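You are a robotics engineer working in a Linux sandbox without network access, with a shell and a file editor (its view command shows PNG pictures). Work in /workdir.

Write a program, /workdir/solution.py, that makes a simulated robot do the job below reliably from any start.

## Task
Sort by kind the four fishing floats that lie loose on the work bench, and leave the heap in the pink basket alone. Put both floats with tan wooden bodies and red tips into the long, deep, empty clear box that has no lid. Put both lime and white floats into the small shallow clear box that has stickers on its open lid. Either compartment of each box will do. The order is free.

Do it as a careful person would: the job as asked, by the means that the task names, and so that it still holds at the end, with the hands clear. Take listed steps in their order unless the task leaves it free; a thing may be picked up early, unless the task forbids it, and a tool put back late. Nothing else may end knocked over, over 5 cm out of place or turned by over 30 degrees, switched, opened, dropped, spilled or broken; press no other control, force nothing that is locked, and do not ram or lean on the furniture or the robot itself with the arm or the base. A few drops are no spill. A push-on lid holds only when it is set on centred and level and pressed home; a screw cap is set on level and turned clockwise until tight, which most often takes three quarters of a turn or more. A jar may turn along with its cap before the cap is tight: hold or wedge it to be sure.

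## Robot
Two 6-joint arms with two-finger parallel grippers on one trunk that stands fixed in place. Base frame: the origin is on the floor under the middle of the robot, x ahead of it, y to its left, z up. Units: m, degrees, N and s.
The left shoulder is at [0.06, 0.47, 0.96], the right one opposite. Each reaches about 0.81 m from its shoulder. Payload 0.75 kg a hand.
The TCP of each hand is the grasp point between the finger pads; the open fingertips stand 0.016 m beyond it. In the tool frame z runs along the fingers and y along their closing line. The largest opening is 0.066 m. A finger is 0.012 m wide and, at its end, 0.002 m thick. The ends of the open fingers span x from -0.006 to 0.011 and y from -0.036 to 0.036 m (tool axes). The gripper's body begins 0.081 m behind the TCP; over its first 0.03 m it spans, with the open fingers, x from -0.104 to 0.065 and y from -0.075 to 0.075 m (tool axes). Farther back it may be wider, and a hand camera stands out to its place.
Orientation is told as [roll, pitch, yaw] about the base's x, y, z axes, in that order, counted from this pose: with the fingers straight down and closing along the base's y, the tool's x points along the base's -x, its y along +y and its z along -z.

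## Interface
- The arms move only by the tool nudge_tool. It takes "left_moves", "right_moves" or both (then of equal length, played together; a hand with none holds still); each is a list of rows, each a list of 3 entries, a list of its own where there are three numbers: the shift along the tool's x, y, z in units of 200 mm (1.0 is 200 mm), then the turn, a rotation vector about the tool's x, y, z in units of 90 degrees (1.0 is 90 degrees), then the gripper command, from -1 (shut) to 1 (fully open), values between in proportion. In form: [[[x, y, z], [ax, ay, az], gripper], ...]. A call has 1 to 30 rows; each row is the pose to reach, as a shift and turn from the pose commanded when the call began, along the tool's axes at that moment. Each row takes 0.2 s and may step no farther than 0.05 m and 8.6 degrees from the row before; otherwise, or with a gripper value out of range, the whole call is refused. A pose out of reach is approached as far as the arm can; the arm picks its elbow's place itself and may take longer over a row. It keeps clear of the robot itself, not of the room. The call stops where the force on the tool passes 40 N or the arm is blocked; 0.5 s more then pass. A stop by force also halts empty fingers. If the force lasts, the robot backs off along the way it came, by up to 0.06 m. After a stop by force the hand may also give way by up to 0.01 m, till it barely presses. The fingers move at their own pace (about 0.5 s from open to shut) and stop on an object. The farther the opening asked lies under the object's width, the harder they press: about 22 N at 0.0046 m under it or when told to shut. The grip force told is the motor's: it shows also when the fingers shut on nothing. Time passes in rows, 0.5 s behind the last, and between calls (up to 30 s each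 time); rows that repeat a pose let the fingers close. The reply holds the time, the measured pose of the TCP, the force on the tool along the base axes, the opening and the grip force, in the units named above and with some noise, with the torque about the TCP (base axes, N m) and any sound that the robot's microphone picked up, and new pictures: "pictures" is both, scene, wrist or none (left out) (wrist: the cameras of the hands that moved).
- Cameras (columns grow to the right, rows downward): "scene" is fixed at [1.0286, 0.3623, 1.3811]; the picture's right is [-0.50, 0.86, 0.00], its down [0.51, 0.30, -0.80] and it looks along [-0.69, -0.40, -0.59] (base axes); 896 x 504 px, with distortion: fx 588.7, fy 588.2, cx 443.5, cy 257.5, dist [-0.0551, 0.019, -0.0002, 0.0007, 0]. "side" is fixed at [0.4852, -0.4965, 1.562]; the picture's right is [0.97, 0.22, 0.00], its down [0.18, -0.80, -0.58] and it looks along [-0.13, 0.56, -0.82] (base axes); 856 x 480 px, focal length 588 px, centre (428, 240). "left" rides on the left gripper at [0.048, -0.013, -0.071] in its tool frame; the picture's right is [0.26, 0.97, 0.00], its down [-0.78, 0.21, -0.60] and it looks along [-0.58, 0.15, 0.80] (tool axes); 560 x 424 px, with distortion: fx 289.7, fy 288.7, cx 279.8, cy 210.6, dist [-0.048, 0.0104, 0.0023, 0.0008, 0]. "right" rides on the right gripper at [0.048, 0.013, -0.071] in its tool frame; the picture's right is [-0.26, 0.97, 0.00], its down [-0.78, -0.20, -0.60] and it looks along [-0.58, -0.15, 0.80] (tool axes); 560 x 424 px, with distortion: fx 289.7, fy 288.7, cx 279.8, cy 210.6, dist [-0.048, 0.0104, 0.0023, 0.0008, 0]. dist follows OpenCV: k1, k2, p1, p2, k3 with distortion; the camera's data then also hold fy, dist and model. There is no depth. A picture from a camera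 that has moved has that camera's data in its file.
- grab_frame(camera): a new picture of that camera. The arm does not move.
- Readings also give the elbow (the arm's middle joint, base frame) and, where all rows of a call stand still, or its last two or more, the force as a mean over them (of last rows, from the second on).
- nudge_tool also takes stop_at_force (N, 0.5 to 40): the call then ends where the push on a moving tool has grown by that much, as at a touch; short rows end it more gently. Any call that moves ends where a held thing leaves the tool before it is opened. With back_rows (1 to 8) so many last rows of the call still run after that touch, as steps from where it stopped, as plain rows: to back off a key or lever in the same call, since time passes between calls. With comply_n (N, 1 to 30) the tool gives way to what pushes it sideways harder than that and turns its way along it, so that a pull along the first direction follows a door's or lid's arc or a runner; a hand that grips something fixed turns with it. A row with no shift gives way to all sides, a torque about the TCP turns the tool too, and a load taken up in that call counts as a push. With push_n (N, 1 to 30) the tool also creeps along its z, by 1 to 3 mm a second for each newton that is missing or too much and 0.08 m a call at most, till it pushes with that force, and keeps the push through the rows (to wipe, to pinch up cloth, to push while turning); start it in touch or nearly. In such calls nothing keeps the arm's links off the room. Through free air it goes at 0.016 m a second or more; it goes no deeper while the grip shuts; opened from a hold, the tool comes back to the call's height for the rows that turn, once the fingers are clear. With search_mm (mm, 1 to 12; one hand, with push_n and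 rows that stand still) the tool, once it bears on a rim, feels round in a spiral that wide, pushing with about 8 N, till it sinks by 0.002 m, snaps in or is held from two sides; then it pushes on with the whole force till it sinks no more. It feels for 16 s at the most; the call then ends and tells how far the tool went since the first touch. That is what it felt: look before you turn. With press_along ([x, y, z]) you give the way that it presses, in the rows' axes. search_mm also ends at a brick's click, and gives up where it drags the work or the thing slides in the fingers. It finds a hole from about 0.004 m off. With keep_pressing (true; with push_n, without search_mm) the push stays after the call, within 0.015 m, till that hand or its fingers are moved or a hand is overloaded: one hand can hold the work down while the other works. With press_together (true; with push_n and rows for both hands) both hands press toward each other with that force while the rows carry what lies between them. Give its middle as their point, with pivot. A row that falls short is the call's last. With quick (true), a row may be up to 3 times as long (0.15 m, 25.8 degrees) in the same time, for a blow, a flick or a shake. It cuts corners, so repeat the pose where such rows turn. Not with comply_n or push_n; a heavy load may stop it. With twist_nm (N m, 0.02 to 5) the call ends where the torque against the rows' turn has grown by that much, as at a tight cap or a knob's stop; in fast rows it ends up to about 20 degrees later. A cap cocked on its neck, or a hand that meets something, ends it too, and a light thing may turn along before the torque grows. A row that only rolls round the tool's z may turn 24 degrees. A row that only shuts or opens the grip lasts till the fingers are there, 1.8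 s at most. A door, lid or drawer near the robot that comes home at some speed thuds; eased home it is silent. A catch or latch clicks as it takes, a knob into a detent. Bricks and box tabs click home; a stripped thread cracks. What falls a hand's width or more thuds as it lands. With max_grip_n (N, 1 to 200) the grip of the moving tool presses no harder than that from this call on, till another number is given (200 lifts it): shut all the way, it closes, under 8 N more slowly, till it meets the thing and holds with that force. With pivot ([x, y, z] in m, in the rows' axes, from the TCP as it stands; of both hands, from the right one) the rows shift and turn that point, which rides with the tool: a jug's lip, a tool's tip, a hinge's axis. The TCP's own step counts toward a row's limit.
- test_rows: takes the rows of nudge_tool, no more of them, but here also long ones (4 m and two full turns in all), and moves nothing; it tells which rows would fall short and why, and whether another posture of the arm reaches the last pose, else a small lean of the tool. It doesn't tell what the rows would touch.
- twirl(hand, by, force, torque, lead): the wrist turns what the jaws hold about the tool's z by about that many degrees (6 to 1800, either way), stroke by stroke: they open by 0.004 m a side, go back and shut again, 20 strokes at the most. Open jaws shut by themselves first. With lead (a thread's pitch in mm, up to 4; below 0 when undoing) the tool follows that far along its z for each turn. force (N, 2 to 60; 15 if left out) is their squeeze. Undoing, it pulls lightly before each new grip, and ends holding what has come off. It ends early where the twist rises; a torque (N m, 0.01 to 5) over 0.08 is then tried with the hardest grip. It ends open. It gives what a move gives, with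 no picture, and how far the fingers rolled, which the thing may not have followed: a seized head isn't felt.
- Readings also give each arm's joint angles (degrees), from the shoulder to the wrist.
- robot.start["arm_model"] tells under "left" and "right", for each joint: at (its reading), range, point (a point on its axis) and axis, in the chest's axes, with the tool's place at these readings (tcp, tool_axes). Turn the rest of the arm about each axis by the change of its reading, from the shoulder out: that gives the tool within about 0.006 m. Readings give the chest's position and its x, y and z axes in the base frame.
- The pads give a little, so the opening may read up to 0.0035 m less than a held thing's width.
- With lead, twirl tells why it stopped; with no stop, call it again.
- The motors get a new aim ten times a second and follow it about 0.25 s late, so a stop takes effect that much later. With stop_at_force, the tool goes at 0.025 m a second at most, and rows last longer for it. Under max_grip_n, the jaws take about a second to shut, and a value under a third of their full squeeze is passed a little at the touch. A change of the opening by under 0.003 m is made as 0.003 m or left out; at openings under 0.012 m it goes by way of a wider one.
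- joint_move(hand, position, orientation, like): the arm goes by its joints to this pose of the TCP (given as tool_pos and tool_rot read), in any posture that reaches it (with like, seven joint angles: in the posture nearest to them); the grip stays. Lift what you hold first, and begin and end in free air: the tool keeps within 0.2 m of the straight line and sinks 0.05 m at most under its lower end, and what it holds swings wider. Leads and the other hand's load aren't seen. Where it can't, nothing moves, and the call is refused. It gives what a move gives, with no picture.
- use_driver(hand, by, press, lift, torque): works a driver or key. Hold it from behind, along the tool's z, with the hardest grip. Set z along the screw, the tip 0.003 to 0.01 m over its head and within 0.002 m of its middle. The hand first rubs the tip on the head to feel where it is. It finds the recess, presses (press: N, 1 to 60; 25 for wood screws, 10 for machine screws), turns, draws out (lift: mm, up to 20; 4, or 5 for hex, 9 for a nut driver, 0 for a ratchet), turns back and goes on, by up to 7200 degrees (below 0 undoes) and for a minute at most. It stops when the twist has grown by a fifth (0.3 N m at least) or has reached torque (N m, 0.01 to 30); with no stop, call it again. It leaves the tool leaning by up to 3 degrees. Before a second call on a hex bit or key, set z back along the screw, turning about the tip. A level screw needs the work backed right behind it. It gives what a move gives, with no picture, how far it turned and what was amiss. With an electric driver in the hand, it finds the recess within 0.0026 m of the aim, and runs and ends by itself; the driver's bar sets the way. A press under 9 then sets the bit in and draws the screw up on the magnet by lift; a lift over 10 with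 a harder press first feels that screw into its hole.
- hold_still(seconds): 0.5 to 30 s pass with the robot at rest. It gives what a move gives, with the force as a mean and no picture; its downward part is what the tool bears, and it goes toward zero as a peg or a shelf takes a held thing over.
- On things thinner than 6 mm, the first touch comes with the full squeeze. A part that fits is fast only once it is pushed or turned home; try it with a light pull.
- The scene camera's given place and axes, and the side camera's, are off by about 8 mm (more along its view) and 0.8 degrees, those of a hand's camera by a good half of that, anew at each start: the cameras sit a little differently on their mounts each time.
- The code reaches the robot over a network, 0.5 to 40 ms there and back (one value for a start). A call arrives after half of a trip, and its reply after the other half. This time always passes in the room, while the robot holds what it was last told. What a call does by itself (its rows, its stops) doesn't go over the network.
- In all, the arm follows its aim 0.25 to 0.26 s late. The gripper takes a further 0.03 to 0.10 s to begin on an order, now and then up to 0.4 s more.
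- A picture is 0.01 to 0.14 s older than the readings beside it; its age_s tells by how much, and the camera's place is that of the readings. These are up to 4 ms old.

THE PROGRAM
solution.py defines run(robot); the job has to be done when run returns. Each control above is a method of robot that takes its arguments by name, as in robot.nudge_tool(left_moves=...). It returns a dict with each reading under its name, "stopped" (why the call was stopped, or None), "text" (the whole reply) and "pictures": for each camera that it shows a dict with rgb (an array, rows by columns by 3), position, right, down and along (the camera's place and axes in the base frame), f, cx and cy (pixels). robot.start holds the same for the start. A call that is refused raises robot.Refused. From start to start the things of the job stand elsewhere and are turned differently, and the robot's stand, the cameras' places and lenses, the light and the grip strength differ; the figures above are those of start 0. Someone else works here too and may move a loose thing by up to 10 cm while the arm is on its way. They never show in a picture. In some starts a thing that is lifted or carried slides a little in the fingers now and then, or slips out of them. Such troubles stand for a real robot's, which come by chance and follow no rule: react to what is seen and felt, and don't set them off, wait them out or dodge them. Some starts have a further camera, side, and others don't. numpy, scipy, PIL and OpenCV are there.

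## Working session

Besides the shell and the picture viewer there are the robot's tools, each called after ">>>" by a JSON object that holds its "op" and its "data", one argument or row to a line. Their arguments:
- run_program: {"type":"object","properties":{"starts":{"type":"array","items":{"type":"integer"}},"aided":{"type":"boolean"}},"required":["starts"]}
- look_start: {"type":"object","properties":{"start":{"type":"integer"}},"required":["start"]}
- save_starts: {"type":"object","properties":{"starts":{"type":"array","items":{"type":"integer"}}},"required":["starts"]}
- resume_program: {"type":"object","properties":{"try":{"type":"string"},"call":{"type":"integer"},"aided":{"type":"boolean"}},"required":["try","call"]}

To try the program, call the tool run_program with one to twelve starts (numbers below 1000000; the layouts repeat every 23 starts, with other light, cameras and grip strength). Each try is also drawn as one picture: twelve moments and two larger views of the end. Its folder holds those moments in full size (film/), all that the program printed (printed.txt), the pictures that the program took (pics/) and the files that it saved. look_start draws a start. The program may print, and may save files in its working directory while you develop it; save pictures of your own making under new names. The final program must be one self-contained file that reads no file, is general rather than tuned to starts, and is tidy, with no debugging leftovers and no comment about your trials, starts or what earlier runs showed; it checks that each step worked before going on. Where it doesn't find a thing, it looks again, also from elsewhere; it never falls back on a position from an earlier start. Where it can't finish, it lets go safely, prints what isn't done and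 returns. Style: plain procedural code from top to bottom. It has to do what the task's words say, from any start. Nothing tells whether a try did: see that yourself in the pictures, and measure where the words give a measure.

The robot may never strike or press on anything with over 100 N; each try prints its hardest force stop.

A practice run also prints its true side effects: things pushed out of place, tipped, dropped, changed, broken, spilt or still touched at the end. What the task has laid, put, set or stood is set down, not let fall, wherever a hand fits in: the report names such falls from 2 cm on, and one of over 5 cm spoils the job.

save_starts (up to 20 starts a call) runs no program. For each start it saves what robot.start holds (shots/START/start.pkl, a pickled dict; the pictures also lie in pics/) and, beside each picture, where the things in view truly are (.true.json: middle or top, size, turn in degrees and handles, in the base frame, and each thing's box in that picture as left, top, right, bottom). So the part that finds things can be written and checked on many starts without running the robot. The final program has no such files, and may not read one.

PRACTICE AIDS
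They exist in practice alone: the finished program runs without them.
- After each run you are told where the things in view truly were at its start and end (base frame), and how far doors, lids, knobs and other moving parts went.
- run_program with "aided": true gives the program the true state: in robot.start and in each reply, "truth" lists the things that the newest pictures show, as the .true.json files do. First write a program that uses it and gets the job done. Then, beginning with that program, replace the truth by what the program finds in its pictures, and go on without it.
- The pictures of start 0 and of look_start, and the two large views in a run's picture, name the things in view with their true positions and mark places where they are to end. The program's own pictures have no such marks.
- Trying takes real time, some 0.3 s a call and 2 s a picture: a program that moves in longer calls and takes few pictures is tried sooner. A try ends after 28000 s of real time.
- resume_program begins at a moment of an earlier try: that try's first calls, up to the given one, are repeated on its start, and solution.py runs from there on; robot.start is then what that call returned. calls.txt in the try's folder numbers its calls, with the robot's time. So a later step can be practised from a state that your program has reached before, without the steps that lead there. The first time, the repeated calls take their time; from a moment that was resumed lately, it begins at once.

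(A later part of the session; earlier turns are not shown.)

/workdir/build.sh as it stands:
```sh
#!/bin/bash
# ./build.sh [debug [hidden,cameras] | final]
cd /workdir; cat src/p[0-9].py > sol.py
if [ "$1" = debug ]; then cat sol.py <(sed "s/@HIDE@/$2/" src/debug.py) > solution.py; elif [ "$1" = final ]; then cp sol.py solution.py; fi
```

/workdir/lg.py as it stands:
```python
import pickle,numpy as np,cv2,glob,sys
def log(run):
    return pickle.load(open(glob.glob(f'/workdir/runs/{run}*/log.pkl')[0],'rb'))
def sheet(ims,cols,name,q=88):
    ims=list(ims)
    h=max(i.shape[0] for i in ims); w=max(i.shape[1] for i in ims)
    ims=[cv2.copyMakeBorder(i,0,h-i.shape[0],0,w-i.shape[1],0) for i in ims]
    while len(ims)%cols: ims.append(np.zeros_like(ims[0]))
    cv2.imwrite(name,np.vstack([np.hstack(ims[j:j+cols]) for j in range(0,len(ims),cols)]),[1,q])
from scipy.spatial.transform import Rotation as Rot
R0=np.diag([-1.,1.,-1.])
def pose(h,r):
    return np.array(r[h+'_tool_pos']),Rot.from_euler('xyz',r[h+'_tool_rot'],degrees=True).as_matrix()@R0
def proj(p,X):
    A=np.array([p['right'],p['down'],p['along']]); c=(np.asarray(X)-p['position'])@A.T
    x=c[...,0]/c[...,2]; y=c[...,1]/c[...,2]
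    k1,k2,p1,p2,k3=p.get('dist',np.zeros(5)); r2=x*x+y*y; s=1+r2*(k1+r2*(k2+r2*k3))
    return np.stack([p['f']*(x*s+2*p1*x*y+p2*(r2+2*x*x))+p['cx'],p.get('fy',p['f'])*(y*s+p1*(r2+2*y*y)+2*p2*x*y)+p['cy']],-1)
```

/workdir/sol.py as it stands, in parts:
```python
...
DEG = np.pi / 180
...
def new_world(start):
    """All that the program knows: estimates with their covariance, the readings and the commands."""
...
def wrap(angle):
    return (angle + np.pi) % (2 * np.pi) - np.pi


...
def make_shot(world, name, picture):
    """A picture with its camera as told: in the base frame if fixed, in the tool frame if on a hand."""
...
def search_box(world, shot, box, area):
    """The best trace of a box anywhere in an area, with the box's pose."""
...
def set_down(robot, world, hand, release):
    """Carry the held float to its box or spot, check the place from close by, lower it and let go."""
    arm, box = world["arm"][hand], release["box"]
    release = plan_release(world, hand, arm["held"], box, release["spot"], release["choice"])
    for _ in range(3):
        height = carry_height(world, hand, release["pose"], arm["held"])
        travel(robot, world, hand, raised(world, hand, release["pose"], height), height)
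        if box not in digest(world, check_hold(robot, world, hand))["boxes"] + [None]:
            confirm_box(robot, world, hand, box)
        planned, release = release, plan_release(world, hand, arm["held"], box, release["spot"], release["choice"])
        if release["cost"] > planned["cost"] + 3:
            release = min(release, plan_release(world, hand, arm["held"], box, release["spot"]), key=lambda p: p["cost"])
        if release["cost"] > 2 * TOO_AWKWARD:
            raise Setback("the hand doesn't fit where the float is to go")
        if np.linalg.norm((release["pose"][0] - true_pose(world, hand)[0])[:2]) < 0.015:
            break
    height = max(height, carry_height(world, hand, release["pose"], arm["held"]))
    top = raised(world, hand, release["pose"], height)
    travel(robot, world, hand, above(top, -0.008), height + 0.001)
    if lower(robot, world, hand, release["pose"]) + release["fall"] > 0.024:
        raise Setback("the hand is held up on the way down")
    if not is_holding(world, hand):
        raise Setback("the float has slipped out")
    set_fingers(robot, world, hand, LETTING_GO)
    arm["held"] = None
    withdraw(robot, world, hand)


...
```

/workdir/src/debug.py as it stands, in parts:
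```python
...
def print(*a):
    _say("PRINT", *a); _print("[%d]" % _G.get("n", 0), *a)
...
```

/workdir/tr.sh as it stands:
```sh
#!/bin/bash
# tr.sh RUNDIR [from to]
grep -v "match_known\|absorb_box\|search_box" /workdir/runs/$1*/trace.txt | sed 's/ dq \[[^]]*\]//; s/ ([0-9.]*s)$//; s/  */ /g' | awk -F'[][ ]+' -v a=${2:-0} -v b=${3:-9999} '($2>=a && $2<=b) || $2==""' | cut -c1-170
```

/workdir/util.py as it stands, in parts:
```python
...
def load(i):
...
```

```bash
cd /workdir && sed -i 's/above(top, -0.008), height + 0.001)/above(top, -0.008), height)/' src/p5.py && ./build.sh debug && cat util.py && cat > t21.py <<'EOF'
import sys,numpy as np,json,pickle,glob
import sol as S
from sol import DEG
bad=0;sc=[]
for i in range(int(sys.argv[1]),int(sys.argv[2])):
    st=pickle.load(open(f'shots/{i}/start.pkl','rb')); w=S.new_world(st)
    T={}
    for f in glob.glob(f'shots/{i}/pics/*.true.json'):
        j=json.load(open(f)); 
        for t in (j if isinstance(j,list) else j.get('things',[])): T[t['name']]=t
    for c in w['fixed']:
        shot=S.make_shot(w,c,st['pictures'][c])
        for b,nm in (('deep','deep sorting box'),('shallow','labelled sorting box')):
            tr=S.search_box(w,shot,b,S.WORK_AREA); t=T[nm]
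            d=np.linalg.norm(tr['pose'][:2]-t['centre'][:2]); dy=abs(np.sin(tr['pose'][2]-t['yaw']*DEG)) if b=='deep' else abs(S.wrap(tr['pose'][2]-t['yaw']*DEG))
            ok=d<.035 and dy<.1; sc.append((round(tr['score'],2),i,c,b,round(tr['count']/tr['expected'],2)))
            if not ok: print('BAD',i,c,b,d,dy,tr['score'])
print(len(sc),sorted(sc)[:8],sorted(sc,key=lambda s:s[-1])[:4])
EOF
export OMP_NUM_THREADS=1; (python t21.py 0 20 & python t21.py 20 40; wait) 2>&1 | tail; python rp.py 008_start3 shallow 105 109 36 117
```

```text
import pickle,json,numpy as np,cv2,glob,os
def load(i):
    s=pickle.load(open(f'/workdir/shots/{i}/start.pkl','rb'))
    th={}
    for c in ['scene','side','left','right']:
        f=f'/workdir/shots/{i}/pics/000_{c}.true.json'
        if os.path.exists(f):
            for t in json.load(open(f))['things']:
                th[(t['name'],tuple(t['centre']))]=t
    return s,list(th.values())
80 [(0.68, 4, 'scene', 'deep', 0.73), (0.68, 16, 'side', 'deep', 0.89), (0.71, 6, 'scene', 'deep', 0.89), (0.71, 8, 'side', 'deep', 0.89), (0.71, 12, 'scene', 'deep', 0.85), (0.74, 3, 'side', 'deep', 0.9), (0.75, 15, 'scene', 'deep', 0.87), (0.79, 17, 'side', 'deep', 0.92)] [(0.68, 4, 'scene', 'deep', 0.73), (0.88, 7, 'scene', 'shallow', 0.77), (0.88, 11, 'scene', 'shallow', 0.77), (0.86, 19, 'scene', 'shallow', 0.77)]
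BAD 38 scene deep 0.035222155282788145 0.0005263942738768221 0.8614054555478303
80 [(0.7, 22, 'side', 'deep', 0.81), (0.7, 29, 'side', 'deep', 0.89), (0.72, 20, 'side', 'deep', 0.76), (0.72, 34, 'side', 'deep', 0.89), (0.76, 31, 'scene', 'deep', 0.81), (0.78, 26, 'scene', 'deep', 0.9), (0.78, 28, 'side', 'deep', 0.9), (0.78, 37, 'side', 'deep', 0.97)] [(0.72, 20, 'side', 'deep', 0.76), (0.86, 33, 'side', 'shallow', 0.77), (0.79, 29, 'side', 'shallow', 0.78), (0.83, 32, 'side', 'shallow', 0.78)]
```

View /workdir/v.jpg

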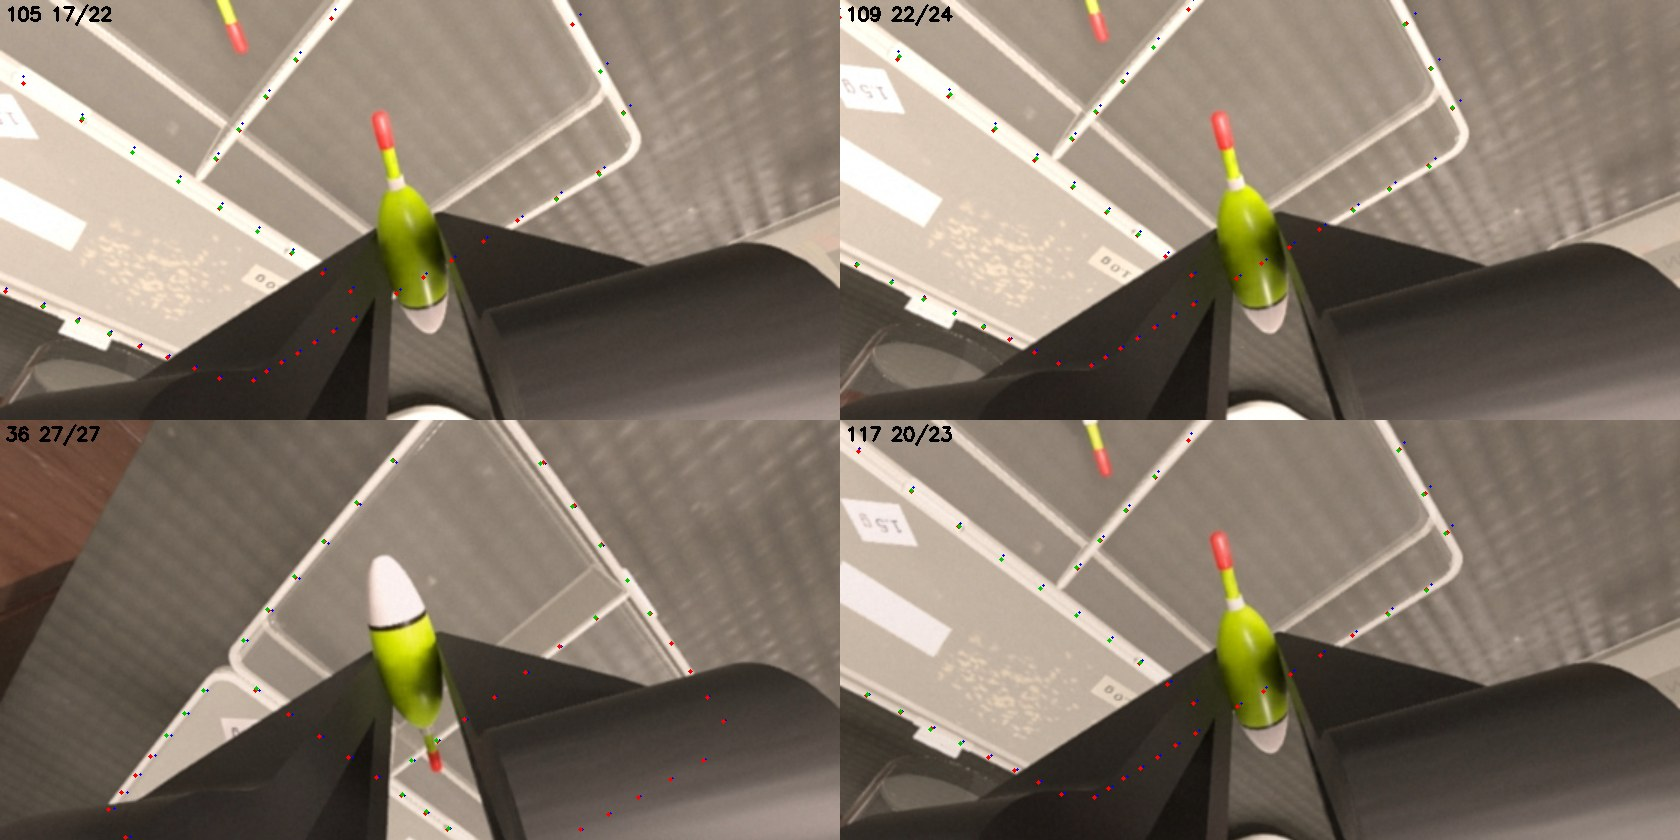

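>>> {"op": "run_program", "data": {
  "starts": [4,5,6,7,8,9,10,11],
  "aided": true
}}

```text
start 4: the program ran to its end; ended at 296 s after 161 calls; force stops 0; side effects: none; picture: runs/009_start4/film.png
truly, at the start (base frame, m): wooden float middle [0.581, 0.173, 0.766], turned 18.0 degrees; deep sorting box middle [0.617, 0.084, 0.791], turned 46.0 degrees; wooden float middle [0.488, 0.109, 0.766], turned 47.0 degrees; large lime float middle [0.459, 0.006, 0.767], turned 67.0 degrees; labelled sorting box middle [0.468, -0.101, 0.775], turned -128.0 degrees; large lime float middle [0.361, 0.007, 0.767], turned 115.0 degrees; labelled sorting box lid middle [0.54, -0.158, 0.785], turned to 179.5 degrees (shut 0.0, open 182.0); white jar lid middle [0.654, -0.046, 0.767], turned -135.0 degrees
truly, at the end (base frame, m): wooden float middle [0.592, 0.04, 0.769], turned -45.0 degrees; deep sorting box middle [0.617, 0.084, 0.791], turned 46.0 degrees; wooden float middle [0.578, 0.021, 0.769], turned -39.0 degrees; large lime float middle [0.495, -0.075, 0.77], turned -90.0 degrees; labelled sorting box middle [0.468, -0.101, 0.775], turned -128.0 degrees; large lime float middle [0.449, -0.127, 0.77], turned 140.0 degrees; dish cloth middle [0.474, -0.575, 0.801], its own corners [[0.465, -0.41, 0.801], [0.312, -0.577, 0.802], [0.481, -0.733, 0.801], [0.634, -0.565, 0.801]], 100% lying open; labelled sorting box lid middle [0.54, -0.158, 0.785], turned to 179.5 degrees (shut 0.0, open 182.0)
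truly, parts that move: labelled sorting box lid turns from 0 (shut) to 182 (open) degrees: 179.5 at the start, 179.5 to 179.5 on the way, 179.5 at the end; scale tare button slides from 0 (shut) to 2 (open) mm: -0 at the start, -0 to -0 on the way, -0 at the end; swivel box lid turns from 0 (shut) to 182 (open) degrees: -0 at the start, -0 to -0 on the way, -0 at the end
[53] a wooden float is set down in the deep box
[89] a wooden float is set down in the deep box
[119] a lime float is set down in the shallow box
[152] a lime float is set down in the shallow box
[161] done: both wooden floats lie in the deep box and both lime floats in the shallow box

start 5: the program ran to its end; ended at 280 s after 162 calls; force stops 0; side effects: none; picture: runs/009_start5/film.png
truly, at the start (base frame, m): wooden float middle [0.534, 0.111, 0.766], turned -140.0 degrees; deep sorting box middle [0.622, 0.085, 0.791], turned -135.0 degrees; wooden float middle [0.411, 0.103, 0.766], turned 91.0 degrees; large lime float middle [0.423, -0.038, 0.767], turned -152.0 degrees; labelled sorting box middle [0.549, -0.164, 0.775], turned -145.0 degrees; large lime float middle [0.338, -0.05, 0.767], turned 59.0 degrees; labelled sorting box lid middle [0.601, -0.24, 0.785], turned to 179.5 degrees (shut 0.0, open 182.0)
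truly, at the end (base frame, m): wooden float middle [0.623, 0.06, 0.769], turned 128.0 degrees; deep sorting box middle [0.622, 0.085, 0.791], turned -135.0 degrees; wooden float middle [0.596, 0.041, 0.769], turned 130.0 degrees; large lime float middle [0.509, -0.172, 0.77], turned -109.0 degrees; labelled sorting box middle [0.549, -0.164, 0.775], turned -145.0 degrees; large lime float middle [0.525, -0.181, 0.771], turned 114.0 degrees; dish cloth middle [0.474, -0.575, 0.801], its own corners [[0.465, -0.41, 0.801], [0.312, -0.578, 0.802], [0.481, -0.733, 0.801], [0.633, -0.565, 0.801]], 100% lying open; labelled sorting box lid middle [0.601, -0.24, 0.785], turned to 179.5 degrees (shut 0.0, open 182.0); test glass middle [0.707, -0.311, 0.822], turned -135.0 degrees
truly, parts that move: labelled sorting box lid turns from 0 (shut) to 182 (open) degrees: 179.5 at the start, 179.5 to 179.5 on the way, 179.5 at the end; scale tare button slides from 0 (shut) to 2 (open) mm: -0 at the start, -0 to -0 on the way, -0 at the end; swivel box lid turns from 0 (shut) to 182 (open) degrees: -0 at the start, -0 to -0 on the way, -0 at the end; top right small parts cabinet drawer slides from 0 (shut) to 117 (open) mm: 0 at the start, 0 to 0 on the way, 0 at the end
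[54] a wooden float is set down in the deep box
[90] a wooden float is set down in the deep box
[121] a lime float is set down in the shallow box
[153] a lime float is set down in the shallow box
[162] done: both wooden floats lie in the deep box and both lime floats in the shallow box

start 6: the program ran to its end; ended at 282 s after 163 calls; force stops 0; side effects: none; picture: runs/009_start6/film.png
truly, at the start (base frame, m): wooden float middle [0.582, 0.302, 0.766], turned -139.0 degrees; deep sorting box middle [0.607, 0.105, 0.791], turned 57.0 degrees; wooden float middle [0.517, 0.161, 0.766], turned -164.0 degrees; large lime float middle [0.465, 0.039, 0.767], turned 161.0 degrees; labelled sorting box middle [0.516, -0.1, 0.775], turned -95.0 degrees; large lime float middle [0.331, -0.054, 0.767], turned -135.0 degrees; labelled sorting box lid middle [0.608, -0.107, 0.785], turned to 179.5 degrees (shut 0.0, open 182.0)
truly, at the end (base frame, m): wooden float middle [0.653, 0.131, 0.769], turned 151.0 degrees; deep sorting box middle [0.669, 0.183, 0.791], turned 57.0 degrees; wooden float middle [0.665, 0.145, 0.769], turned 155.0 degrees; large lime float middle [0.51, -0.062, 0.77], turned 139.0 degrees; labelled sorting box middle [0.516, -0.1, 0.775], turned -95.0 degrees; large lime float middle [0.51, -0.126, 0.77], turned -136.0 degrees; dish cloth middle [0.474, -0.575, 0.801], its own corners [[0.465, -0.41, 0.801], [0.312, -0.578, 0.802], [0.481, -0.733, 0.801], [0.633, -0.565, 0.801]], 100% lying open; test glass middle [0.707, -0.311, 0.822], turned -135.0 degrees
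truly, parts that move: labelled sorting box lid turns from 0 (shut) to 182 (open) degrees: 179.5 at the start, 179.5 to 179.6 on the way, 179.6 at the end; scale tare button slides from 0 (shut) to 2 (open) mm: -0 at the start, -0 to -0 on the way, -0 at the end; swivel box lid turns from 0 (shut) to 182 (open) degrees: -0 at the start, -0 to -0 on the way, -0 at the end
[49] a lime float is set down in the shallow box
[84] a lime float is set down in the shallow box
[119] a wooden float is set down in the deep box
[154] a wooden float is set down in the deep box
[163] done: both wooden floats lie in the deep box and both lime floats in the shallow box

start 7: the program ran to its end; ended at 331 s after 193 calls; force stops 0; side effects: none; picture: runs/009_start7/film.png
truly, at the start (base frame, m): wooden float middle [0.632, 0.333, 0.766], turned 172.0 degrees; deep sorting box middle [0.658, 0.12, 0.791], turned -135.0 degrees; wooden float middle [0.611, 0.249, 0.766], turned 27.0 degrees; large lime float middle [0.524, 0.047, 0.767], turned -34.0 degrees; labelled sorting box middle [0.507, -0.133, 0.775], turned -134.0 degrees; large lime float middle [0.377, 0.06, 0.767], turned 113.0 degrees; labelled sorting box lid middle [0.574, -0.196, 0.785], turned to 179.5 degrees (shut 0.0, open 182.0); white jar lid middle [0.689, -0.011, 0.767], turned -135.0 degrees
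truly, at the end (base frame, m): wooden float middle [0.639, 0.082, 0.769], turned 130.0 degrees; deep sorting box middle [0.657, 0.121, 0.791], turned -135.0 degrees; wooden float middle [0.623, 0.066, 0.769], turned -42.0 degrees; large lime float middle [0.494, -0.168, 0.769], turned 30.0 degrees; labelled sorting box middle [0.507, -0.133, 0.775], turned -134.0 degrees; large lime float middle [0.476, -0.149, 0.77], turned 55.0 degrees; dish cloth middle [0.509, -0.54, 0.801], its own corners [[0.5, -0.374, 0.801], [0.348, -0.542, 0.802], [0.516, -0.698, 0.801], [0.669, -0.53, 0.801]], 100% lying open; labelled sorting box lid middle [0.574, -0.196, 0.785], turned to 179.5 degrees (shut 0.0, open 182.0)
truly, parts that move: labelled sorting box lid turns from 0 (shut) to 182 (open) degrees: 179.5 at the start, 179.5 to 179.5 on the way, 179.5 at the end; scale tare button slides from 0 (shut) to 2 (open) mm: -0 at the start, -0 to -0 on the way, -0 at the end; swivel box lid turns from 0 (shut) to 182 (open) degrees: -0 at the start, -0 to -0 on the way, -0 at the end
[50] a lime float is set down for the other hand
[85] a wooden float is set down in the deep box
[116] a lime float is set down in the shallow box
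[151] a wooden float is set down in the deep box
[184] a lime float is set down in the shallow box
[193] done: both wooden floats lie in the deep box and both lime floats in the shallow box

start 8: the program ran to its end; ended at 289 s after 164 calls; force stops 0; side effects: none; picture: runs/009_start8/film.png
truly, at the start (base frame, m): wooden float middle [0.656, 0.255, 0.766], turned -52.0 degrees; deep sorting box middle [0.658, 0.12, 0.791], turned -135.0 degrees; wooden float middle [0.527, 0.239, 0.766], turned -121.0 degrees; large lime float middle [0.436, 0.087, 0.767], turned -71.0 degrees; labelled sorting box middle [0.469, -0.132, 0.775], turned 138.0 degrees; large lime float middle [0.364, -0.065, 0.767], turned -107.0 degrees; labelled sorting box lid middle [0.408, -0.201, 0.785], turned to 179.5 degrees (shut 0.0, open 182.0); white jar lid middle [0.689, -0.011, 0.767], turned -135.0 degrees
truly, at the end (base frame, m): wooden float middle [0.644, 0.082, 0.769], turned -40.0 degrees; deep sorting box middle [0.658, 0.12, 0.791], turned -135.0 degrees; wooden float middle [0.627, 0.069, 0.769], turned -53.0 degrees; large lime float middle [0.446, -0.125, 0.778], turned -45.0 degrees; labelled sorting box middle [0.469, -0.132, 0.775], turned 138.0 degrees; large lime float middle [0.483, -0.15, 0.77], turned -130.0 degrees; labelled sorting box lid middle [0.408, -0.201, 0.785], turned to 179.5 degrees (shut 0.0, open 182.0); dish cloth middle [0.509, -0.54, 0.801], its own corners [[0.5, -0.374, 0.801], [0.348, -0.542, 0.802], [0.516, -0.698, 0.801], [0.669, -0.53, 0.801]], 100% lying open
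truly, parts that move: labelled sorting box lid turns from 0 (shut) to 182 (open) degrees: 179.5 at the start, 179.5 to 179.5 on the way, 179.5 at the end; scale tare button slides from 0 (shut) to 2 (open) mm: -0 at the start, -0 to -0 on the way, -0 at the end; swivel box lid turns from 0 (shut) to 182 (open) degrees: -0 at the start, -0 to -0 on the way, -0 at the end
[54] a wooden float is set down in the deep box
[88] a lime float is set down in the shallow box
[124] a wooden float is set down in the deep box
[155] a lime float is set down in the shallow box
[164] done: both wooden floats lie in the deep box and both lime floats in the shallow box

start 9: the program ran to its end; ended at 398 s after 243 calls; force stops 3, the hardest at 40 N; side effects: none; picture: runs/009_start9/film.png
truly, at the start (base frame, m): wooden float middle [0.568, 0.263, 0.766], turned 54.0 degrees; deep sorting box middle [0.622, 0.085, 0.791], turned -135.0 degrees; wooden float middle [0.561, 0.193, 0.766], turned -45.0 degrees; large lime float middle [0.481, 0.035, 0.767], turned 138.0 degrees; labelled sorting box middle [0.453, -0.094, 0.775], turned 170.0 degrees; large lime float middle [0.316, -0.054, 0.767], turned -78.0 degrees; labelled sorting box lid middle [0.438, -0.184, 0.785], turned to 179.5 degrees (shut 0.0, open 182.0)
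truly, at the end (base frame, m): wooden float middle [0.595, 0.037, 0.769], turned 130.0 degrees; deep sorting box middle [0.622, 0.085, 0.791], turned -135.0 degrees; wooden float middle [0.608, 0.046, 0.769], turned -56.0 degrees; large lime float middle [0.424, -0.079, 0.77], turned -129.0 degrees; labelled sorting box middle [0.452, -0.091, 0.775], turned 170.0 degrees; large lime float middle [0.422, -0.096, 0.77], turned -159.0 degrees; dish cloth middle [0.474, -0.575, 0.801], its own corners [[0.465, -0.41, 0.801], [0.312, -0.578, 0.802], [0.481, -0.733, 0.801], [0.633, -0.565, 0.801]], 100% lying open; labelled sorting box lid middle [0.437, -0.182, 0.785], turned to 179.6 degrees (shut 0.0, open 182.0); test glass middle [0.707, -0.311, 0.822], turned -135.0 degrees
truly, parts that move: labelled sorting box lid turns from 0 (shut) to 182 (open) degrees: 179.5 at the start, 179.5 to 179.6 on the way, 179.6 at the end; scale tare button slides from 0 (shut) to 2 (open) mm: -0 at the start, -0 to -0 on the way, -0 at the end; swivel box lid turns from 0 (shut) to 182 (open) degrees: -0 at the start, -0 to -0 on the way, -0 at the end
[48] a lime float is set down in the shallow box
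[69] setback: stopped in row 4 (left hand): the force on the tool passed its limit at 40 N (the readings are from after the stop); the commanded pose is now the measured one
[123] a lime float is set down in the shallow box
[158] a wooden float is set down in the deep box
[180] setback: the hand is held up on the way down
[182] setback: stopped in row 3 (left hand): the force on the tool passed its limit at 40 N (the readings are from after the stop); the commanded pose is now the measured one
[184] setback: stopped in row 5 (left hand): the force on the tool passed its limit at 40 N (the readings are from after the stop); the commanded pose is now the measured one
[234] a wooden float is set down in the deep box
[243] done: both wooden floats lie in the deep box and both lime floats in the shallow box

start 10: the program ran to its end; ended at 637 s after 358 calls; force stops 5, the hardest at 40 N; side effects: none; picture: runs/009_start10/film.png
truly, at the start (base frame, m): wooden float middle [0.596, 0.226, 0.766], turned -116.0 degrees; deep sorting box middle [0.658, 0.12, 0.791], turned -135.0 degrees; wooden float middle [0.514, 0.168, 0.766], turned -87.0 degrees; large lime float middle [0.516, 0.061, 0.767], turned -11.0 degrees; labelled sorting box middle [0.545, -0.112, 0.775], turned 14.0 degrees; large lime float middle [0.334, -0.014, 0.767], turned -32.0 degrees; labelled sorting box lid middle [0.523, -0.022, 0.785], turned to 179.5 degrees (shut 0.0, open 182.0); white jar lid middle [0.689, -0.011, 0.767], turned -135.0 degrees
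truly, at the end (base frame, m): wooden float middle [0.656, 0.111, 0.769], turned 144.0 degrees; deep sorting box middle [0.696, 0.159, 0.791], turned -135.0 degrees; wooden float middle [0.679, 0.121, 0.769], turned -53.0 degrees; large lime float middle [0.54, -0.127, 0.77], turned -89.0 degrees; labelled sorting box middle [0.545, -0.112, 0.775], turned 14.0 degrees; large lime float middle [0.507, -0.113, 0.77], turned 118.0 degrees; dish cloth middle [0.509, -0.54, 0.801], its own corners [[0.5, -0.374, 0.801], [0.348, -0.542, 0.802], [0.516, -0.698, 0.801], [0.669, -0.53, 0.801]], 100% lying open
truly, parts that move: labelled sorting box lid turns from 0 (shut) to 182 (open) degrees: 179.5 at the start, 179.5 to 179.5 on the way, 179.5 at the end; scale tare button slides from 0 (shut) to 2 (open) mm: -0 at the start, -0 to -0 on the way, -0 at the end; swivel box lid turns from 0 (shut) to 182 (open) degrees: -0 at the start, -0 to -0 on the way, -0 at the end; top right small parts cabinet drawer slides from 0 (shut) to 117 (open) mm: 0 at the start, 0 to 0 on the way, 0 at the end
[43] setback: the hand is held up on the way down
[79] setback: stopped in row 3 (left hand): the force on the tool passed its limit at 40 N (the readings are from after the stop); the commanded pose is now the measured one
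[116] setback: stopped in row 4 (left hand): the force on the tool passed its limit at 40 N (the readings are from after the stop); the commanded pose is now the measured one
[118] setback: stopped in row 3 (left hand): the force on the tool passed its limit at 40 N (the readings are from after the stop); the commanded pose is now the measured one
[169] a lime float is set down in the shallow box
[206] a wooden float is set down in the deep box
[226] setback: stopped in row 4 (left hand): the force on the tool passed its limit at 40 N (the readings are from after the stop); the commanded pose is now the measured one
[271] a lime float is set down in the shallow box
[293] setback: stopped in row 4 (left hand): the force on the tool passed its limit at 40 N (the readings are from after the stop); the commanded pose is now the measured one
[349] a wooden float is set down in the deep box
[358] done: both wooden floats lie in the deep box and both lime floats in the shallow box

start 11: the program ran to its end; ended at 320 s after 182 calls; force stops 0; side effects: none; picture: runs/009_start11/film.png
truly, at the start (base frame, m): wooden float middle [0.635, 0.233, 0.766], turned 94.0 degrees; deep sorting box middle [0.622, 0.085, 0.791], turned -135.0 degrees; wooden float middle [0.5, 0.162, 0.766], turned -102.0 degrees; large lime float middle [0.441, 0.085, 0.767], turned -147.0 degrees; labelled sorting box middle [0.51, -0.178, 0.775], turned 89.0 degrees; large lime float middle [0.353, -0.011, 0.767], turned -11.0 degrees; labelled sorting box lid middle [0.418, -0.176, 0.785], turned to 179.5 degrees (shut 0.0, open 182.0); white jar lid middle [0.654, -0.046, 0.767], turned -135.0 degrees; red jar lid middle [0.728, 0.021, 0.767], turned -135.0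 degrees
truly, at the end (base frame, m): wooden float middle [0.542, 0.003, 0.769], turned 135.0 degrees; deep sorting box middle [0.572, 0.054, 0.791], turned -135.0 degrees; wooden float middle [0.623, 0.08, 0.769], turned 129.0 degrees; large lime float middle [0.494, -0.148, 0.77], turned -105.0 degrees; labelled sorting box middle [0.51, -0.178, 0.775], turned 89.0 degrees; large lime float middle [0.513, -0.209, 0.77], turned -3.0 degrees; dish cloth middle [0.474, -0.575, 0.801], its own corners [[0.465, -0.41, 0.801], [0.312, -0.578, 0.802], [0.481, -0.733, 0.801], [0.633, -0.565, 0.801]], 100% lying open; labelled sorting box lid middle [0.418, -0.176, 0.785], turned to 179.5 degrees (shut 0.0, open 182.0); test glass middle [0.707, -0.311, 0.822], turned -135.0 degrees
truly, parts that move: labelled sorting box lid turns from 0 (shut) to 182 (open) degrees: 179.5 at the start, 179.5 to 179.5 on the way, 179.5 at the end; scale tare button slides from 0 (shut) to 2 (open) mm: -0 at the start, -0 to -0 on the way, -0 at the end; swivel box lid turns from 0 (shut) to 182 (open) degrees: -0 at the start, -0 to -0 on the way, -0 at the end
[57] a wooden float is set down in the deep box
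[94] a wooden float is set down in the deep box
[125] a lime float is set down in the shallow box
[136] setback: the fingers have landed on something
[173] a lime float is set down in the shallow box
[182] done: both wooden floats lie in the deep box and both lime floats in the shallow box
```

```bash
cd /workdir
./tr.sh 009_start9 52 72 | grep -v "see_floats s"; echo; ./tr.sh 009_start9 170 200 | grep -v "see_floats s\|TRUTH wood"
```

```text
[ 52 100.5] drive left n19 at [549. 231. 908.] err [-1.1 0. 1. ] F [-23.4, 13.2, -3.4] w 0.0659
[ 53 100.5] see_floats left wooden [561.8 192.6 766.4] 314 L0.89 S0.8 | wooden [569.7 262.4 766.4] 54 L0.88 S0.7
[ 53 100.5] plan_grasp left g 0.1 [-1. -0. 1. 33.]
[ 54 103.8] drive left n11 at [573. 265. 815.] err [ 0.9 -0.4 0.8] F [5.6, -2.6, 4.9] w 0.0331
[ 55 103.8] see_floats left wooden [569.4 262.7 766.4] 54 L0.90 S0.9
[ 55 103.8] plan_grasp left g 0.1 [-1. -0. 1. 33.]
[ 56 105.8] drive left n5 at [572. 267. 792.] err [0.1 0.8 1.5] F [0.4, -0.7, 5.5] w 0.0331
[ 57 106.7] drive left n1 at [572. 266. 784.] err [-0.1 1.2 0.5] F [-3.0, 2.5, 4.9] w 0.0331
[ 58 107.6] drive left n1 at [572. 265. 779.] err [-0.1 0.1 0.4] F [-2.0, 1.9, 5.8] w 0.0331
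[ 59 108.5] drive left n1 at [572. 265. 779.] err [ 0.2 -0. 3.9] F [-10.6, 4.3, 10.4] w 0.0334
[ 60 109.4] drive left n1 at [572. 265. 779.] err [ 0.3 -0. 6.9] F [-12.0, 5.3, 12.6] w 0.0336
[ 61 110.6] lower short 10.8
[ 62 113.1] TRUTH wooden float [0.57, 0.262, 0.767] 52.0 4
[ 62 113.1] set_fingers left 0.000 -> 0.0114 12.3N z 781.4
[ 63 114.6] TRUTH wooden float [0.569, 0.263, 0.792] 52.0 4
[ 63 114.6] drive left n4 at [573. 265. 806.] err [ 1. -1. -0.] F [5.6, -2.3, -8.6] w 0.0114
[ 64 114.6] see_held_float (array([ 4. , -0. , 9.7]), array([-1. , 0. , -0.01])) -> (array([ 5., 0., 12.]), array([-0.99, -0.03, -0.12]), np.float64(0.82))
[ 64 114.6] plan_release r 4.1 deep [ -8. 2. 30. -54. -15. 1.] fall 11
[ 64 114.6] carry_height 0.870
[ 65 120.6] TRUTH wooden float [0.596, 0.051, 0.855] -43.0 33
[ 66 121.7] TRUTH wooden float [0.595, 0.037, 0.854] -50.0 35
[ 66 121.7] drive left n26 at [596. 36. 869.] err [ 0.4 -0.3 -0.7] F [-26.8, 23.8, 0.7] w 0.0114
[ 67 121.7] see_held_float (array([ 5., 0., 12.]), array([-0.99, -0.03, -0.12])) -> (array([ 4.4, 0. , 12.8]), array([-0.99, -0.02, -0.12]), np.float64(0.61))
[ 67 121.7] plan_release r 4.1 deep [ -7. 2. 30. -54. -15. 1.] fall 11
[ 67 121.7] carry_height 0.870
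[ 68 123.2] STOPPED stopped in row 4 (left hand): the force on the tool passed its limit at 40 N (the readings are from after the stop); the commanded pose is now the mea
[ 68 123.2] TRUTH wooden float [0.594, 0.039, 0.847] -49.0 34
[ 69 124.0] TRUTH wooden float [0.594, 0.039, 0.846] -49.0 34
[ 69 124.0] PRINT setback: stopped in row 4 (left hand): the force on the tool passed its limit at 40 N (the readings are from after the stop); the commanded pose is now 
[ 69 124.0] plan_release r 0.1 [0.569 0.263 0.766] [77. -4. -1. 2. -1. 1.] fall 1
[ 69 124.0] carry_height 0.870
[ 70 129.7] TRUTH wooden float [0.571, 0.263, 0.857] 54.0 1
[ 70 129.7] drive left n21 at [575. 265. 870.] err [ 0.5 -1.3 -0.2] F [28.8, -11.0, -2.4] w 0.0114
[ 71 129.7] see_held_float (array([ 4.4, 0. , 12.8]), array([-0.99, -0.02, -0.12])) -> (array([ 4.8, 0. , 12.1]), array([-0.99, -0.02, -0.13]), np.float64(0.85))
[ 71 129.7] plan_release r 0.2 [0.569 0.263 0.766] [77. -4. -1. 2. -1. 1.] fall 1
[ 71 129.7] carry_height 0.820
[ 72 131.5] TRUTH wooden float [0.572, 0.263, 0.849] 54.0 1
[ 72 131.5] drive left n4 at [576. 265. 861.] err [ 1.8 -1.9 -0.7] F [4.8, -2.2, 6.0] w 0.0114

[170 279.3] drive left n1 at [569. 272. 777.] err [0.6 0.5 3.6] F [-6.9, 1.1, 9.4] w 0.0304
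[171 280.4] lower short 9.2
[172 282.8] set_fingers left 0.000 -> 0.0114 12.9N z 777.2
[173 284.3] drive left n4 at [566. 271. 804.] err [-2.2 0. -2.4] F [-2.3, 1.4, -9.0] w 0.0114
[174 284.3] see_held_float (array([4. , 0. , 9.7]), array([-1. , 0. , -0.01])) -> (array([ 5.9, 0. , 10.7]), array([-0.99, 0.06, -0.12]), np.float64(0.84))
[174 284.3] plan_release r 4.5 deep [ -4. -3. 30. -60. -14. 2.] fall 12
[174 284.3] carry_height 0.870
[176 291.5] drive left n27 at [592. 33. 870.] err [0.2 1.1 0.2] F [-16.7, 13.7, 1.3] w 0.0112
[177 291.5] see_held_float (array([ 5.9, 0. , 10.7]), array([-0.99, 0.06, -0.12])) -> (array([ 5.6, 0. , 11.9]), array([-0.99, 0.03, -0.15]), np.float64(0.65))
[177 291.5] plan_release r 4.5 deep [ -5. -3. 30. -60. -14. 1.] fall 12
[177 291.5] carry_height 0.870
[178 293.4] drive left n4 at [587. 33. 855.] err [-3.4 0.7 -6.6] F [-14.0, 11.3, 0.9] w 0.0112
[179 294.3] drive left n1 at [593. 33. 854.] err [-1.1 1. 0.7] F [-29.8, 22.5, -0.7] w 0.0112
[180 295.4] lower short 58.8
[180 295.4] PRINT setback: the hand is held up on the way down
[180 295.4] plan_release r 0.1 [0.566 0.267 0.766] [75. -6. -1. 1. 1. 1.] fall 1
[180 295.4] carry_height 0.870
[181 296.9] STOPPED stopped in row 3 (left hand): the force on the tool passed its limit at 40 N (the readings are from after the stop); the commanded pose is now the mea
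[182 297.6] PRINT setback: stopped in row 3 (left hand): the force on the tool passed its limit at 40 N (the readings are from after the stop); the commanded pose is now 
[182 297.6] plan_release r 0.1 [0.566 0.267 0.766] [75. -6. -1. 0. 1. 1.] fall 1
[182 297.6] carry_height 0.870
[183 299.5] STOPPED stopped in row 5 (left hand): the force on the tool passed its limit at 40 N (the readings are from after the stop); the commanded pose is now the mea
[184 300.2] PRINT setback: stopped in row 5 (left hand): the force on the tool passed its limit at 40 N (the readings are from after the stop); the commanded pose is now 
[184 300.2] plan_release r 0.1 [0.566 0.267 0.766] [75. -5. -1. 0. 1. 1.] fall 1
[184 300.2] carry_height 0.840
[185 305.8] drive left n23 at [570. 273. 840.] err [-0.1 -0.5 -0.3] F [25.2, -10.7, -4.1] w 0.0112
[186 305.8] see_held_float (array([ 5.6, 0. , 11.9]), array([-0.99, 0.03, -0.15])) -> (array([ 4.9, 0. , 12.8]), array([-0.99, 0.02, -0.16]), np.float64(0.83))
[186 305.8] plan_release r 0.2 [0.566 0.267 0.766] [75. -5. -1. 0. 1. 1.] fall 1
[186 305.8] carry_height 0.820
[187 307.6] drive left n4 at [569. 273. 834.] err [-0.5 0.2 1.8] F [6.4, -1.3, 5.1] w 0.0112
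[188 308.5] drive left n1 at [570. 272. 825.] err [-0.1 -0.4 2.1] F [5.5, -1.4, 5.6] w 0.0112
[189 309.4] drive left n1 at [570. 272. 814.] err [ 0.2 -0.5 0.5] F [-0.4, 0.0, 4.4] w 0.0112
[190 310.3] drive left n1 at [570. 272. 807.] err [ 0.4 -0.8 1.6] F [5.3, -2.7, 5.9] w 0.0112
[191 311.2] drive left n1 at [570. 272. 797.] err [ 0.1 -0.2 0.6] F [5.2, -1.2, 5.6] w 0.0112
[192 312.2] drive left n1 at [570. 272. 793.] err [ 0.4 -0.4 1.5] F [6.0, -1.7, 5.6] w 0.0112
[193 313.1] drive left n1 at [570. 272. 789.] err [ 0.5 -0.4 1.7] F [5.1, -1.6, 5.0] w 0.0112
[194 314.0] drive left n1 at [570. 272. 786.] err [ 0.5 -0.4 1.7] F [2.5, -0.9, 5.7] w 0.0112
[195 315.0] drive left n1 at [570. 272. 783.] err [ 0. -0.2 1.6] F [1.9, -0.4, 5.5] w 0.0112
[196 315.9] drive left n1 at [569. 273. 778.] err [-1.2 0.2 -0.2] F [-9.5, 3.3, 5.9] w 0.0112
[196 315.9] lower short -1.6
[197 318.0] set_fingers left 0.021 -> 0.0213 0.0N z 777.8
[198 320.8] drive left n10 at [568. 272. 869.] err [-0.3 -0.6 -1.4] F [-1.0, 0.8, -8.2] w 0.0213
[199 322.1] set_fingers left 0.066 -> 0.0655 0.1N z 870.1
[200 326.3] drive left n17 at [ 330. 419. 1001.] err [ 0.4 -1.3 1.1] F [14.4, -3.7, 2.7] w 0.0655
```

```bash
cd /workdir && ./tr.sh 009_start10 21 46 | grep -v "see_floats s"; ./tr.sh 009_start10 | grep -B2 "STOPPED" | cut -c1-120
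```

```text
[ 21 48.7] calibrate_mount True [-3.8 -3.9 -1.2 0.3 -0.1 -0.3]
[ 21 48.7] calibrate right [-1.5 -0.2 0. 5.1 -0. -2.1 2.9 -1.4 2.2 -3.8 -3.9 -1.3 0.3 -0.1 -0.3]
[ 21 48.7] plan_transfer left g 1.1 [ -3. 0. -15. 29.] r 17.0 shallow [ -4. -7. 41. -26. 1. 8.] fall 15
[ 22 61.7] drive right n17 at [ 310. -399. 999.] err [ 0.3 0.9 -1.1] F [10.2, 4.1, -0.2] w 0.0660
[ 23 66.3] drive left n19 at [444. 86. 889.] err [ 0.3 0.3 -1.6] F [-14.1, 15.6, -2.0] w 0.0660
[ 24 66.3] see_floats left lime [516.2 64. 766.4] 349 L0.90 S1.0 | wooden [518.7 170. 766.4] 276 L0.93 S0.8
[ 24 66.3] plan_grasp left g 1.2 [ -3. 0. -15. 29.]
[ 25 70.6] TRUTH deep sorting box [0.696, 0.159, 0.791] -135.0 0
[ 25 70.6] drive left n15 at [518. 64. 816.] err [0.5 0.3 0.7] F [3.6, -4.3, 4.5] w 0.0290
[ 26 70.6] see_floats left lime [516.2 63.9 766.4] -10 L0.92 S1.2
[ 26 70.6] plan_grasp left g 1.2 [ -3. 0. -15. 29.]
[ 27 73.3] drive left n5 at [517. 64. 795.] err [-0.1 0.2 1.8] F [5.4, -2.9, 5.8] w 0.0290
[ 28 74.3] drive left n1 at [517. 64. 785.] err [-0.3 0.3 -0. ] F [2.0, -1.9, 5.7] w 0.0290
[ 29 75.2] drive left n1 at [516. 64. 779.] err [-1.3 0.5 -1. ] F [-4.3, 4.4, 4.7] w 0.0290
[ 30 76.2] drive left n1 at [517. 64. 778.] err [-0.7 0.5 1.9] F [-12.5, 12.2, 7.8] w 0.0291
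[ 31 77.2] drive left n1 at [517. 64. 778.] err [-0.7 0.4 4.9] F [-18.3, 17.8, 11.1] w 0.0293
[ 32 78.3] lower short 8.6
[ 33 80.5] TRUTH large lime float [0.516, 0.062, 0.767] -10.0 4
[ 33 80.5] set_fingers left 0.000 -> 0.0119 12.9N z 778.3
[ 34 82.0] TRUTH large lime float [0.516, 0.062, 0.797] -10.0 4
[ 34 82.0] drive left n4 at [517. 63. 808.] err [-0.1 -0.3 0.3] F [2.4, -2.5, -8.0] w 0.0119
[ 35 82.0] see_held_float (array([ 4. , -0. , 10.7]), array([-0.96, 0. , 0.26])) -> (array([5.7, 0. , 9.1]), array([-0.98, 0.06, 0.17]), np.float64(0.9))
[ 35 82.0] plan_release r 29.5 shallow [ -8. -9. 42. -26. 1. 7.] fall 16
[ 35 82.0] carry_height 0.835
[ 36 87.5] TRUTH large lime float [0.522, -0.121, 0.83] -60.0 40
[ 36 87.5] drive left n22 at [ 522. -112. 838.] err [0.8 0.2 3.5] F [3.3, -3.9, 3.6] w 0.0119
[ 37 87.5] see_held_float (array([5.7, 0. , 9.1]), array([-0.98, 0.06, 0.17])) -> (array([ 3.9, 0. , 10.5]), array([-0.99, -0.01, 0.16]), np.float64(0.75))
[ 37 87.5] plan_release r 18.6 shallow [ -6. -9. 42. -27. 3. 7.] fall 15
[ 37 87.5] carry_height 0.830
[ 38 89.7] TRUTH large lime float [0.521, -0.115, 0.819] -59.0 39
[ 38 89.7] drive left n4 at [ 520. -107. 827.] err [ 0.7 2. -0.2] F [-3.8, 3.1, 5.2] w 0.0119
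[ 39 90.8] TRUTH large lime float [0.52, -0.118, 0.81] -58.0 39
[ 39 90.8] drive left n1 at [ 519. -110. 818.] err [ 0.4 1.5 -0.2] F [-16.6, 18.8, 5.5] w 0.0119
[ 40 91.8] TRUTH large lime float [0.519, -0.119, 0.803] -59.0 39
[ 40 91.8] drive left n1 at [ 518. -111. 811.] err [-1. 0.5 0.2] F [-22.3, 23.8, 6.4] w 0.0119
[ 41 92.7] TRUTH large lime float [0.519, -0.119, 0.798] -59.0 39
[ 41 92.7] drive left n1 at [ 518. -111. 806.] err [-0.7 0.5 -0.1] F [-21.8, 23.1, 6.3] w 0.0119
[ 42 93.7] TRUTH large lime float [0.52, -0.119, 0.798] -59.0 39
[ 42 93.7] drive left n1 at [ 519. -111. 806.] err [ 0.2 -0.1 3. ] F [4.5, -4.4, 3.8] w 0.0119
[ 43 94.9] TRUTH large lime float [0.52, -0.119, 0.796] -59.0 39
[ 43 94.9] lower short 11.3
[ 43 94.9] PRINT setback: the hand is held up on the way down
[ 43 94.9] plan_release r 0.9 [0.516 0.064 0.766] [-93. -0. 12. -3. 0. 1.] fall 3
[ 43 94.9] carry_height 0.830
[ 44 100.4] TRUTH large lime float [0.509, 0.062, 0.82] -130.0 17
[ 44 100.4] drive left n22 at [509. 65. 831.] err [0.4 1.7 1.3] F [22.8, -21.7, -4.8] w 0.0119
[ 45 100.4] see_held_float (array([ 3.9, 0. , 10.5]), array([-0.99, -0.01, 0.16])) -> (array([ 4. , 0. , 11.3]), array([-0.98, 0.09, 0.15]), np.float64(0.85))
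[ 45 100.4] plan_release r 0.7 [0.516 0.064 0.766] [-94. -0. 12. -3. 0. 1.] fall 2
[ 45 100.4] carry_height 0.820
[ 46 102.3] TRUTH large lime float [0.509, 0.062, 0.811] -131.0 17
[ 46 102.3] drive left n4 at [510. 64. 823.] err [1.2 1.3 0.6] F [3.9, -4.6, 5.3] w 0.0119
[ 77 156.5] plan_release r 11.0 shallow [ -3. -4. -3. -23. 4. 2.] fall 15
[ 77 156.5] carry_height 0.840
[ 78 158.0] STOPPED stopped in row 3 (left hand): the force on the tool passed its limit at 40 N (the readings are from 
--
[114 220.7] plan_release r 6.0 deep [-18. 7. 40. -43. -14. 4.] fall 12
[114 220.7] carry_height 0.865
[115 222.2] STOPPED stopped in row 4 (left hand): the force on the tool passed its limit at 40 N (the readings are from 
--
[116 223.0] plan_release r 1.0 [0.518 0.17 0.766] [85. 0. -0. -0. -1. 1.] fall 4
[116 223.0] carry_height 0.865
[117 224.5] STOPPED stopped in row 3 (left hand): the force on the tool passed its limit at 40 N (the readings are from 
--
[224 410.0] plan_release r 7.1 deep [-13. -7. 38. -59. -19. 1.] fall 14
[224 410.0] carry_height 0.870
[225 412.2] STOPPED stopped in row 4 (left hand): the force on the tool passed its limit at 40 N (the readings are from 
--
[291 524.0] plan_release r 8.5 deep [-12. -8. 38. -59. -20. 1.] fall 15
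[291 524.0] carry_height 0.870
[292 526.3] STOPPED stopped in row 4 (left hand): the force on the tool passed its limit at 40 N (the readings are from 
```

```bash
cd /workdir && cat > t22.py <<'EOF'
import sys,glob,os,numpy as np,lg,pickle
import sol as S
from sol import DEG
import matplotlib; matplotlib.use('Agg')
EOF
python t22.py 2>&1 | tail -1; cat > t22.py <<'EOF'
import sys,glob,os,numpy as np,lg,pickle
import sol as S
from sol import DEG
np.set_printoptions(suppress=True,linewidth=220,precision=1)
for d in sorted(glob.glob('runs/00[89]_*')):
    L=lg.log(os.path.basename(d)+'/'); w=S.new_world(L[0][2]); rows={'left':[],'right':[]}
    for n,(name,kw,r,_) in enumerate(L):
        if name!='nudge_tool': continue
        h='left' if 'left_moves' in kw else 'right'
        th=r[h+'_joint angles'][3]; F=np.linalg.norm(r[h+'_contact_force'])
        rows[h].append((th,F))
        if r['stopped']: print('   stop',n,'elbow',th,'F',r[h+'_contact_force'],'prev',prev,len(kw[h+'_moves']),r['stopped'][:17])
        prev=(th,r[h+'_contact_force'])
    for h in S.HANDS:
        a=np.array(rows[h]); print(d[5:],h,'min elbow %.0f'%a[:,0].min(),[ (lo,round(a[(a[:,0]>=lo)&(a[:,0]<lo+5),1].max())) for lo in range(15,65,5) if ((a[:,0]>=lo)&(a[:,0]<lo+5)).any()])
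EOF
OMP_NUM_THREADS=1 python t22.py
```

```text
ModuleNotFoundError: No module named 'matplotlib'Traceback (most recent call last):
  File "/workdir/t22.py", line 6, in <module>
    L=lg.log(os.path.basename(d)+'/'); w=S.new_world(L[0][2]); rows={'left':[],'right':[]}
  File "/workdir/lg.py", line 3, in log
    return pickle.load(open(glob.glob(f'/workdir/runs/{run}*/log.pkl')[0],'rb'))
                            ~~~~~~~~~~~~~~~~~~~~~~~~~~~~~~~~~~~~~~~~~~^^^
IndexError: list index out of range
```

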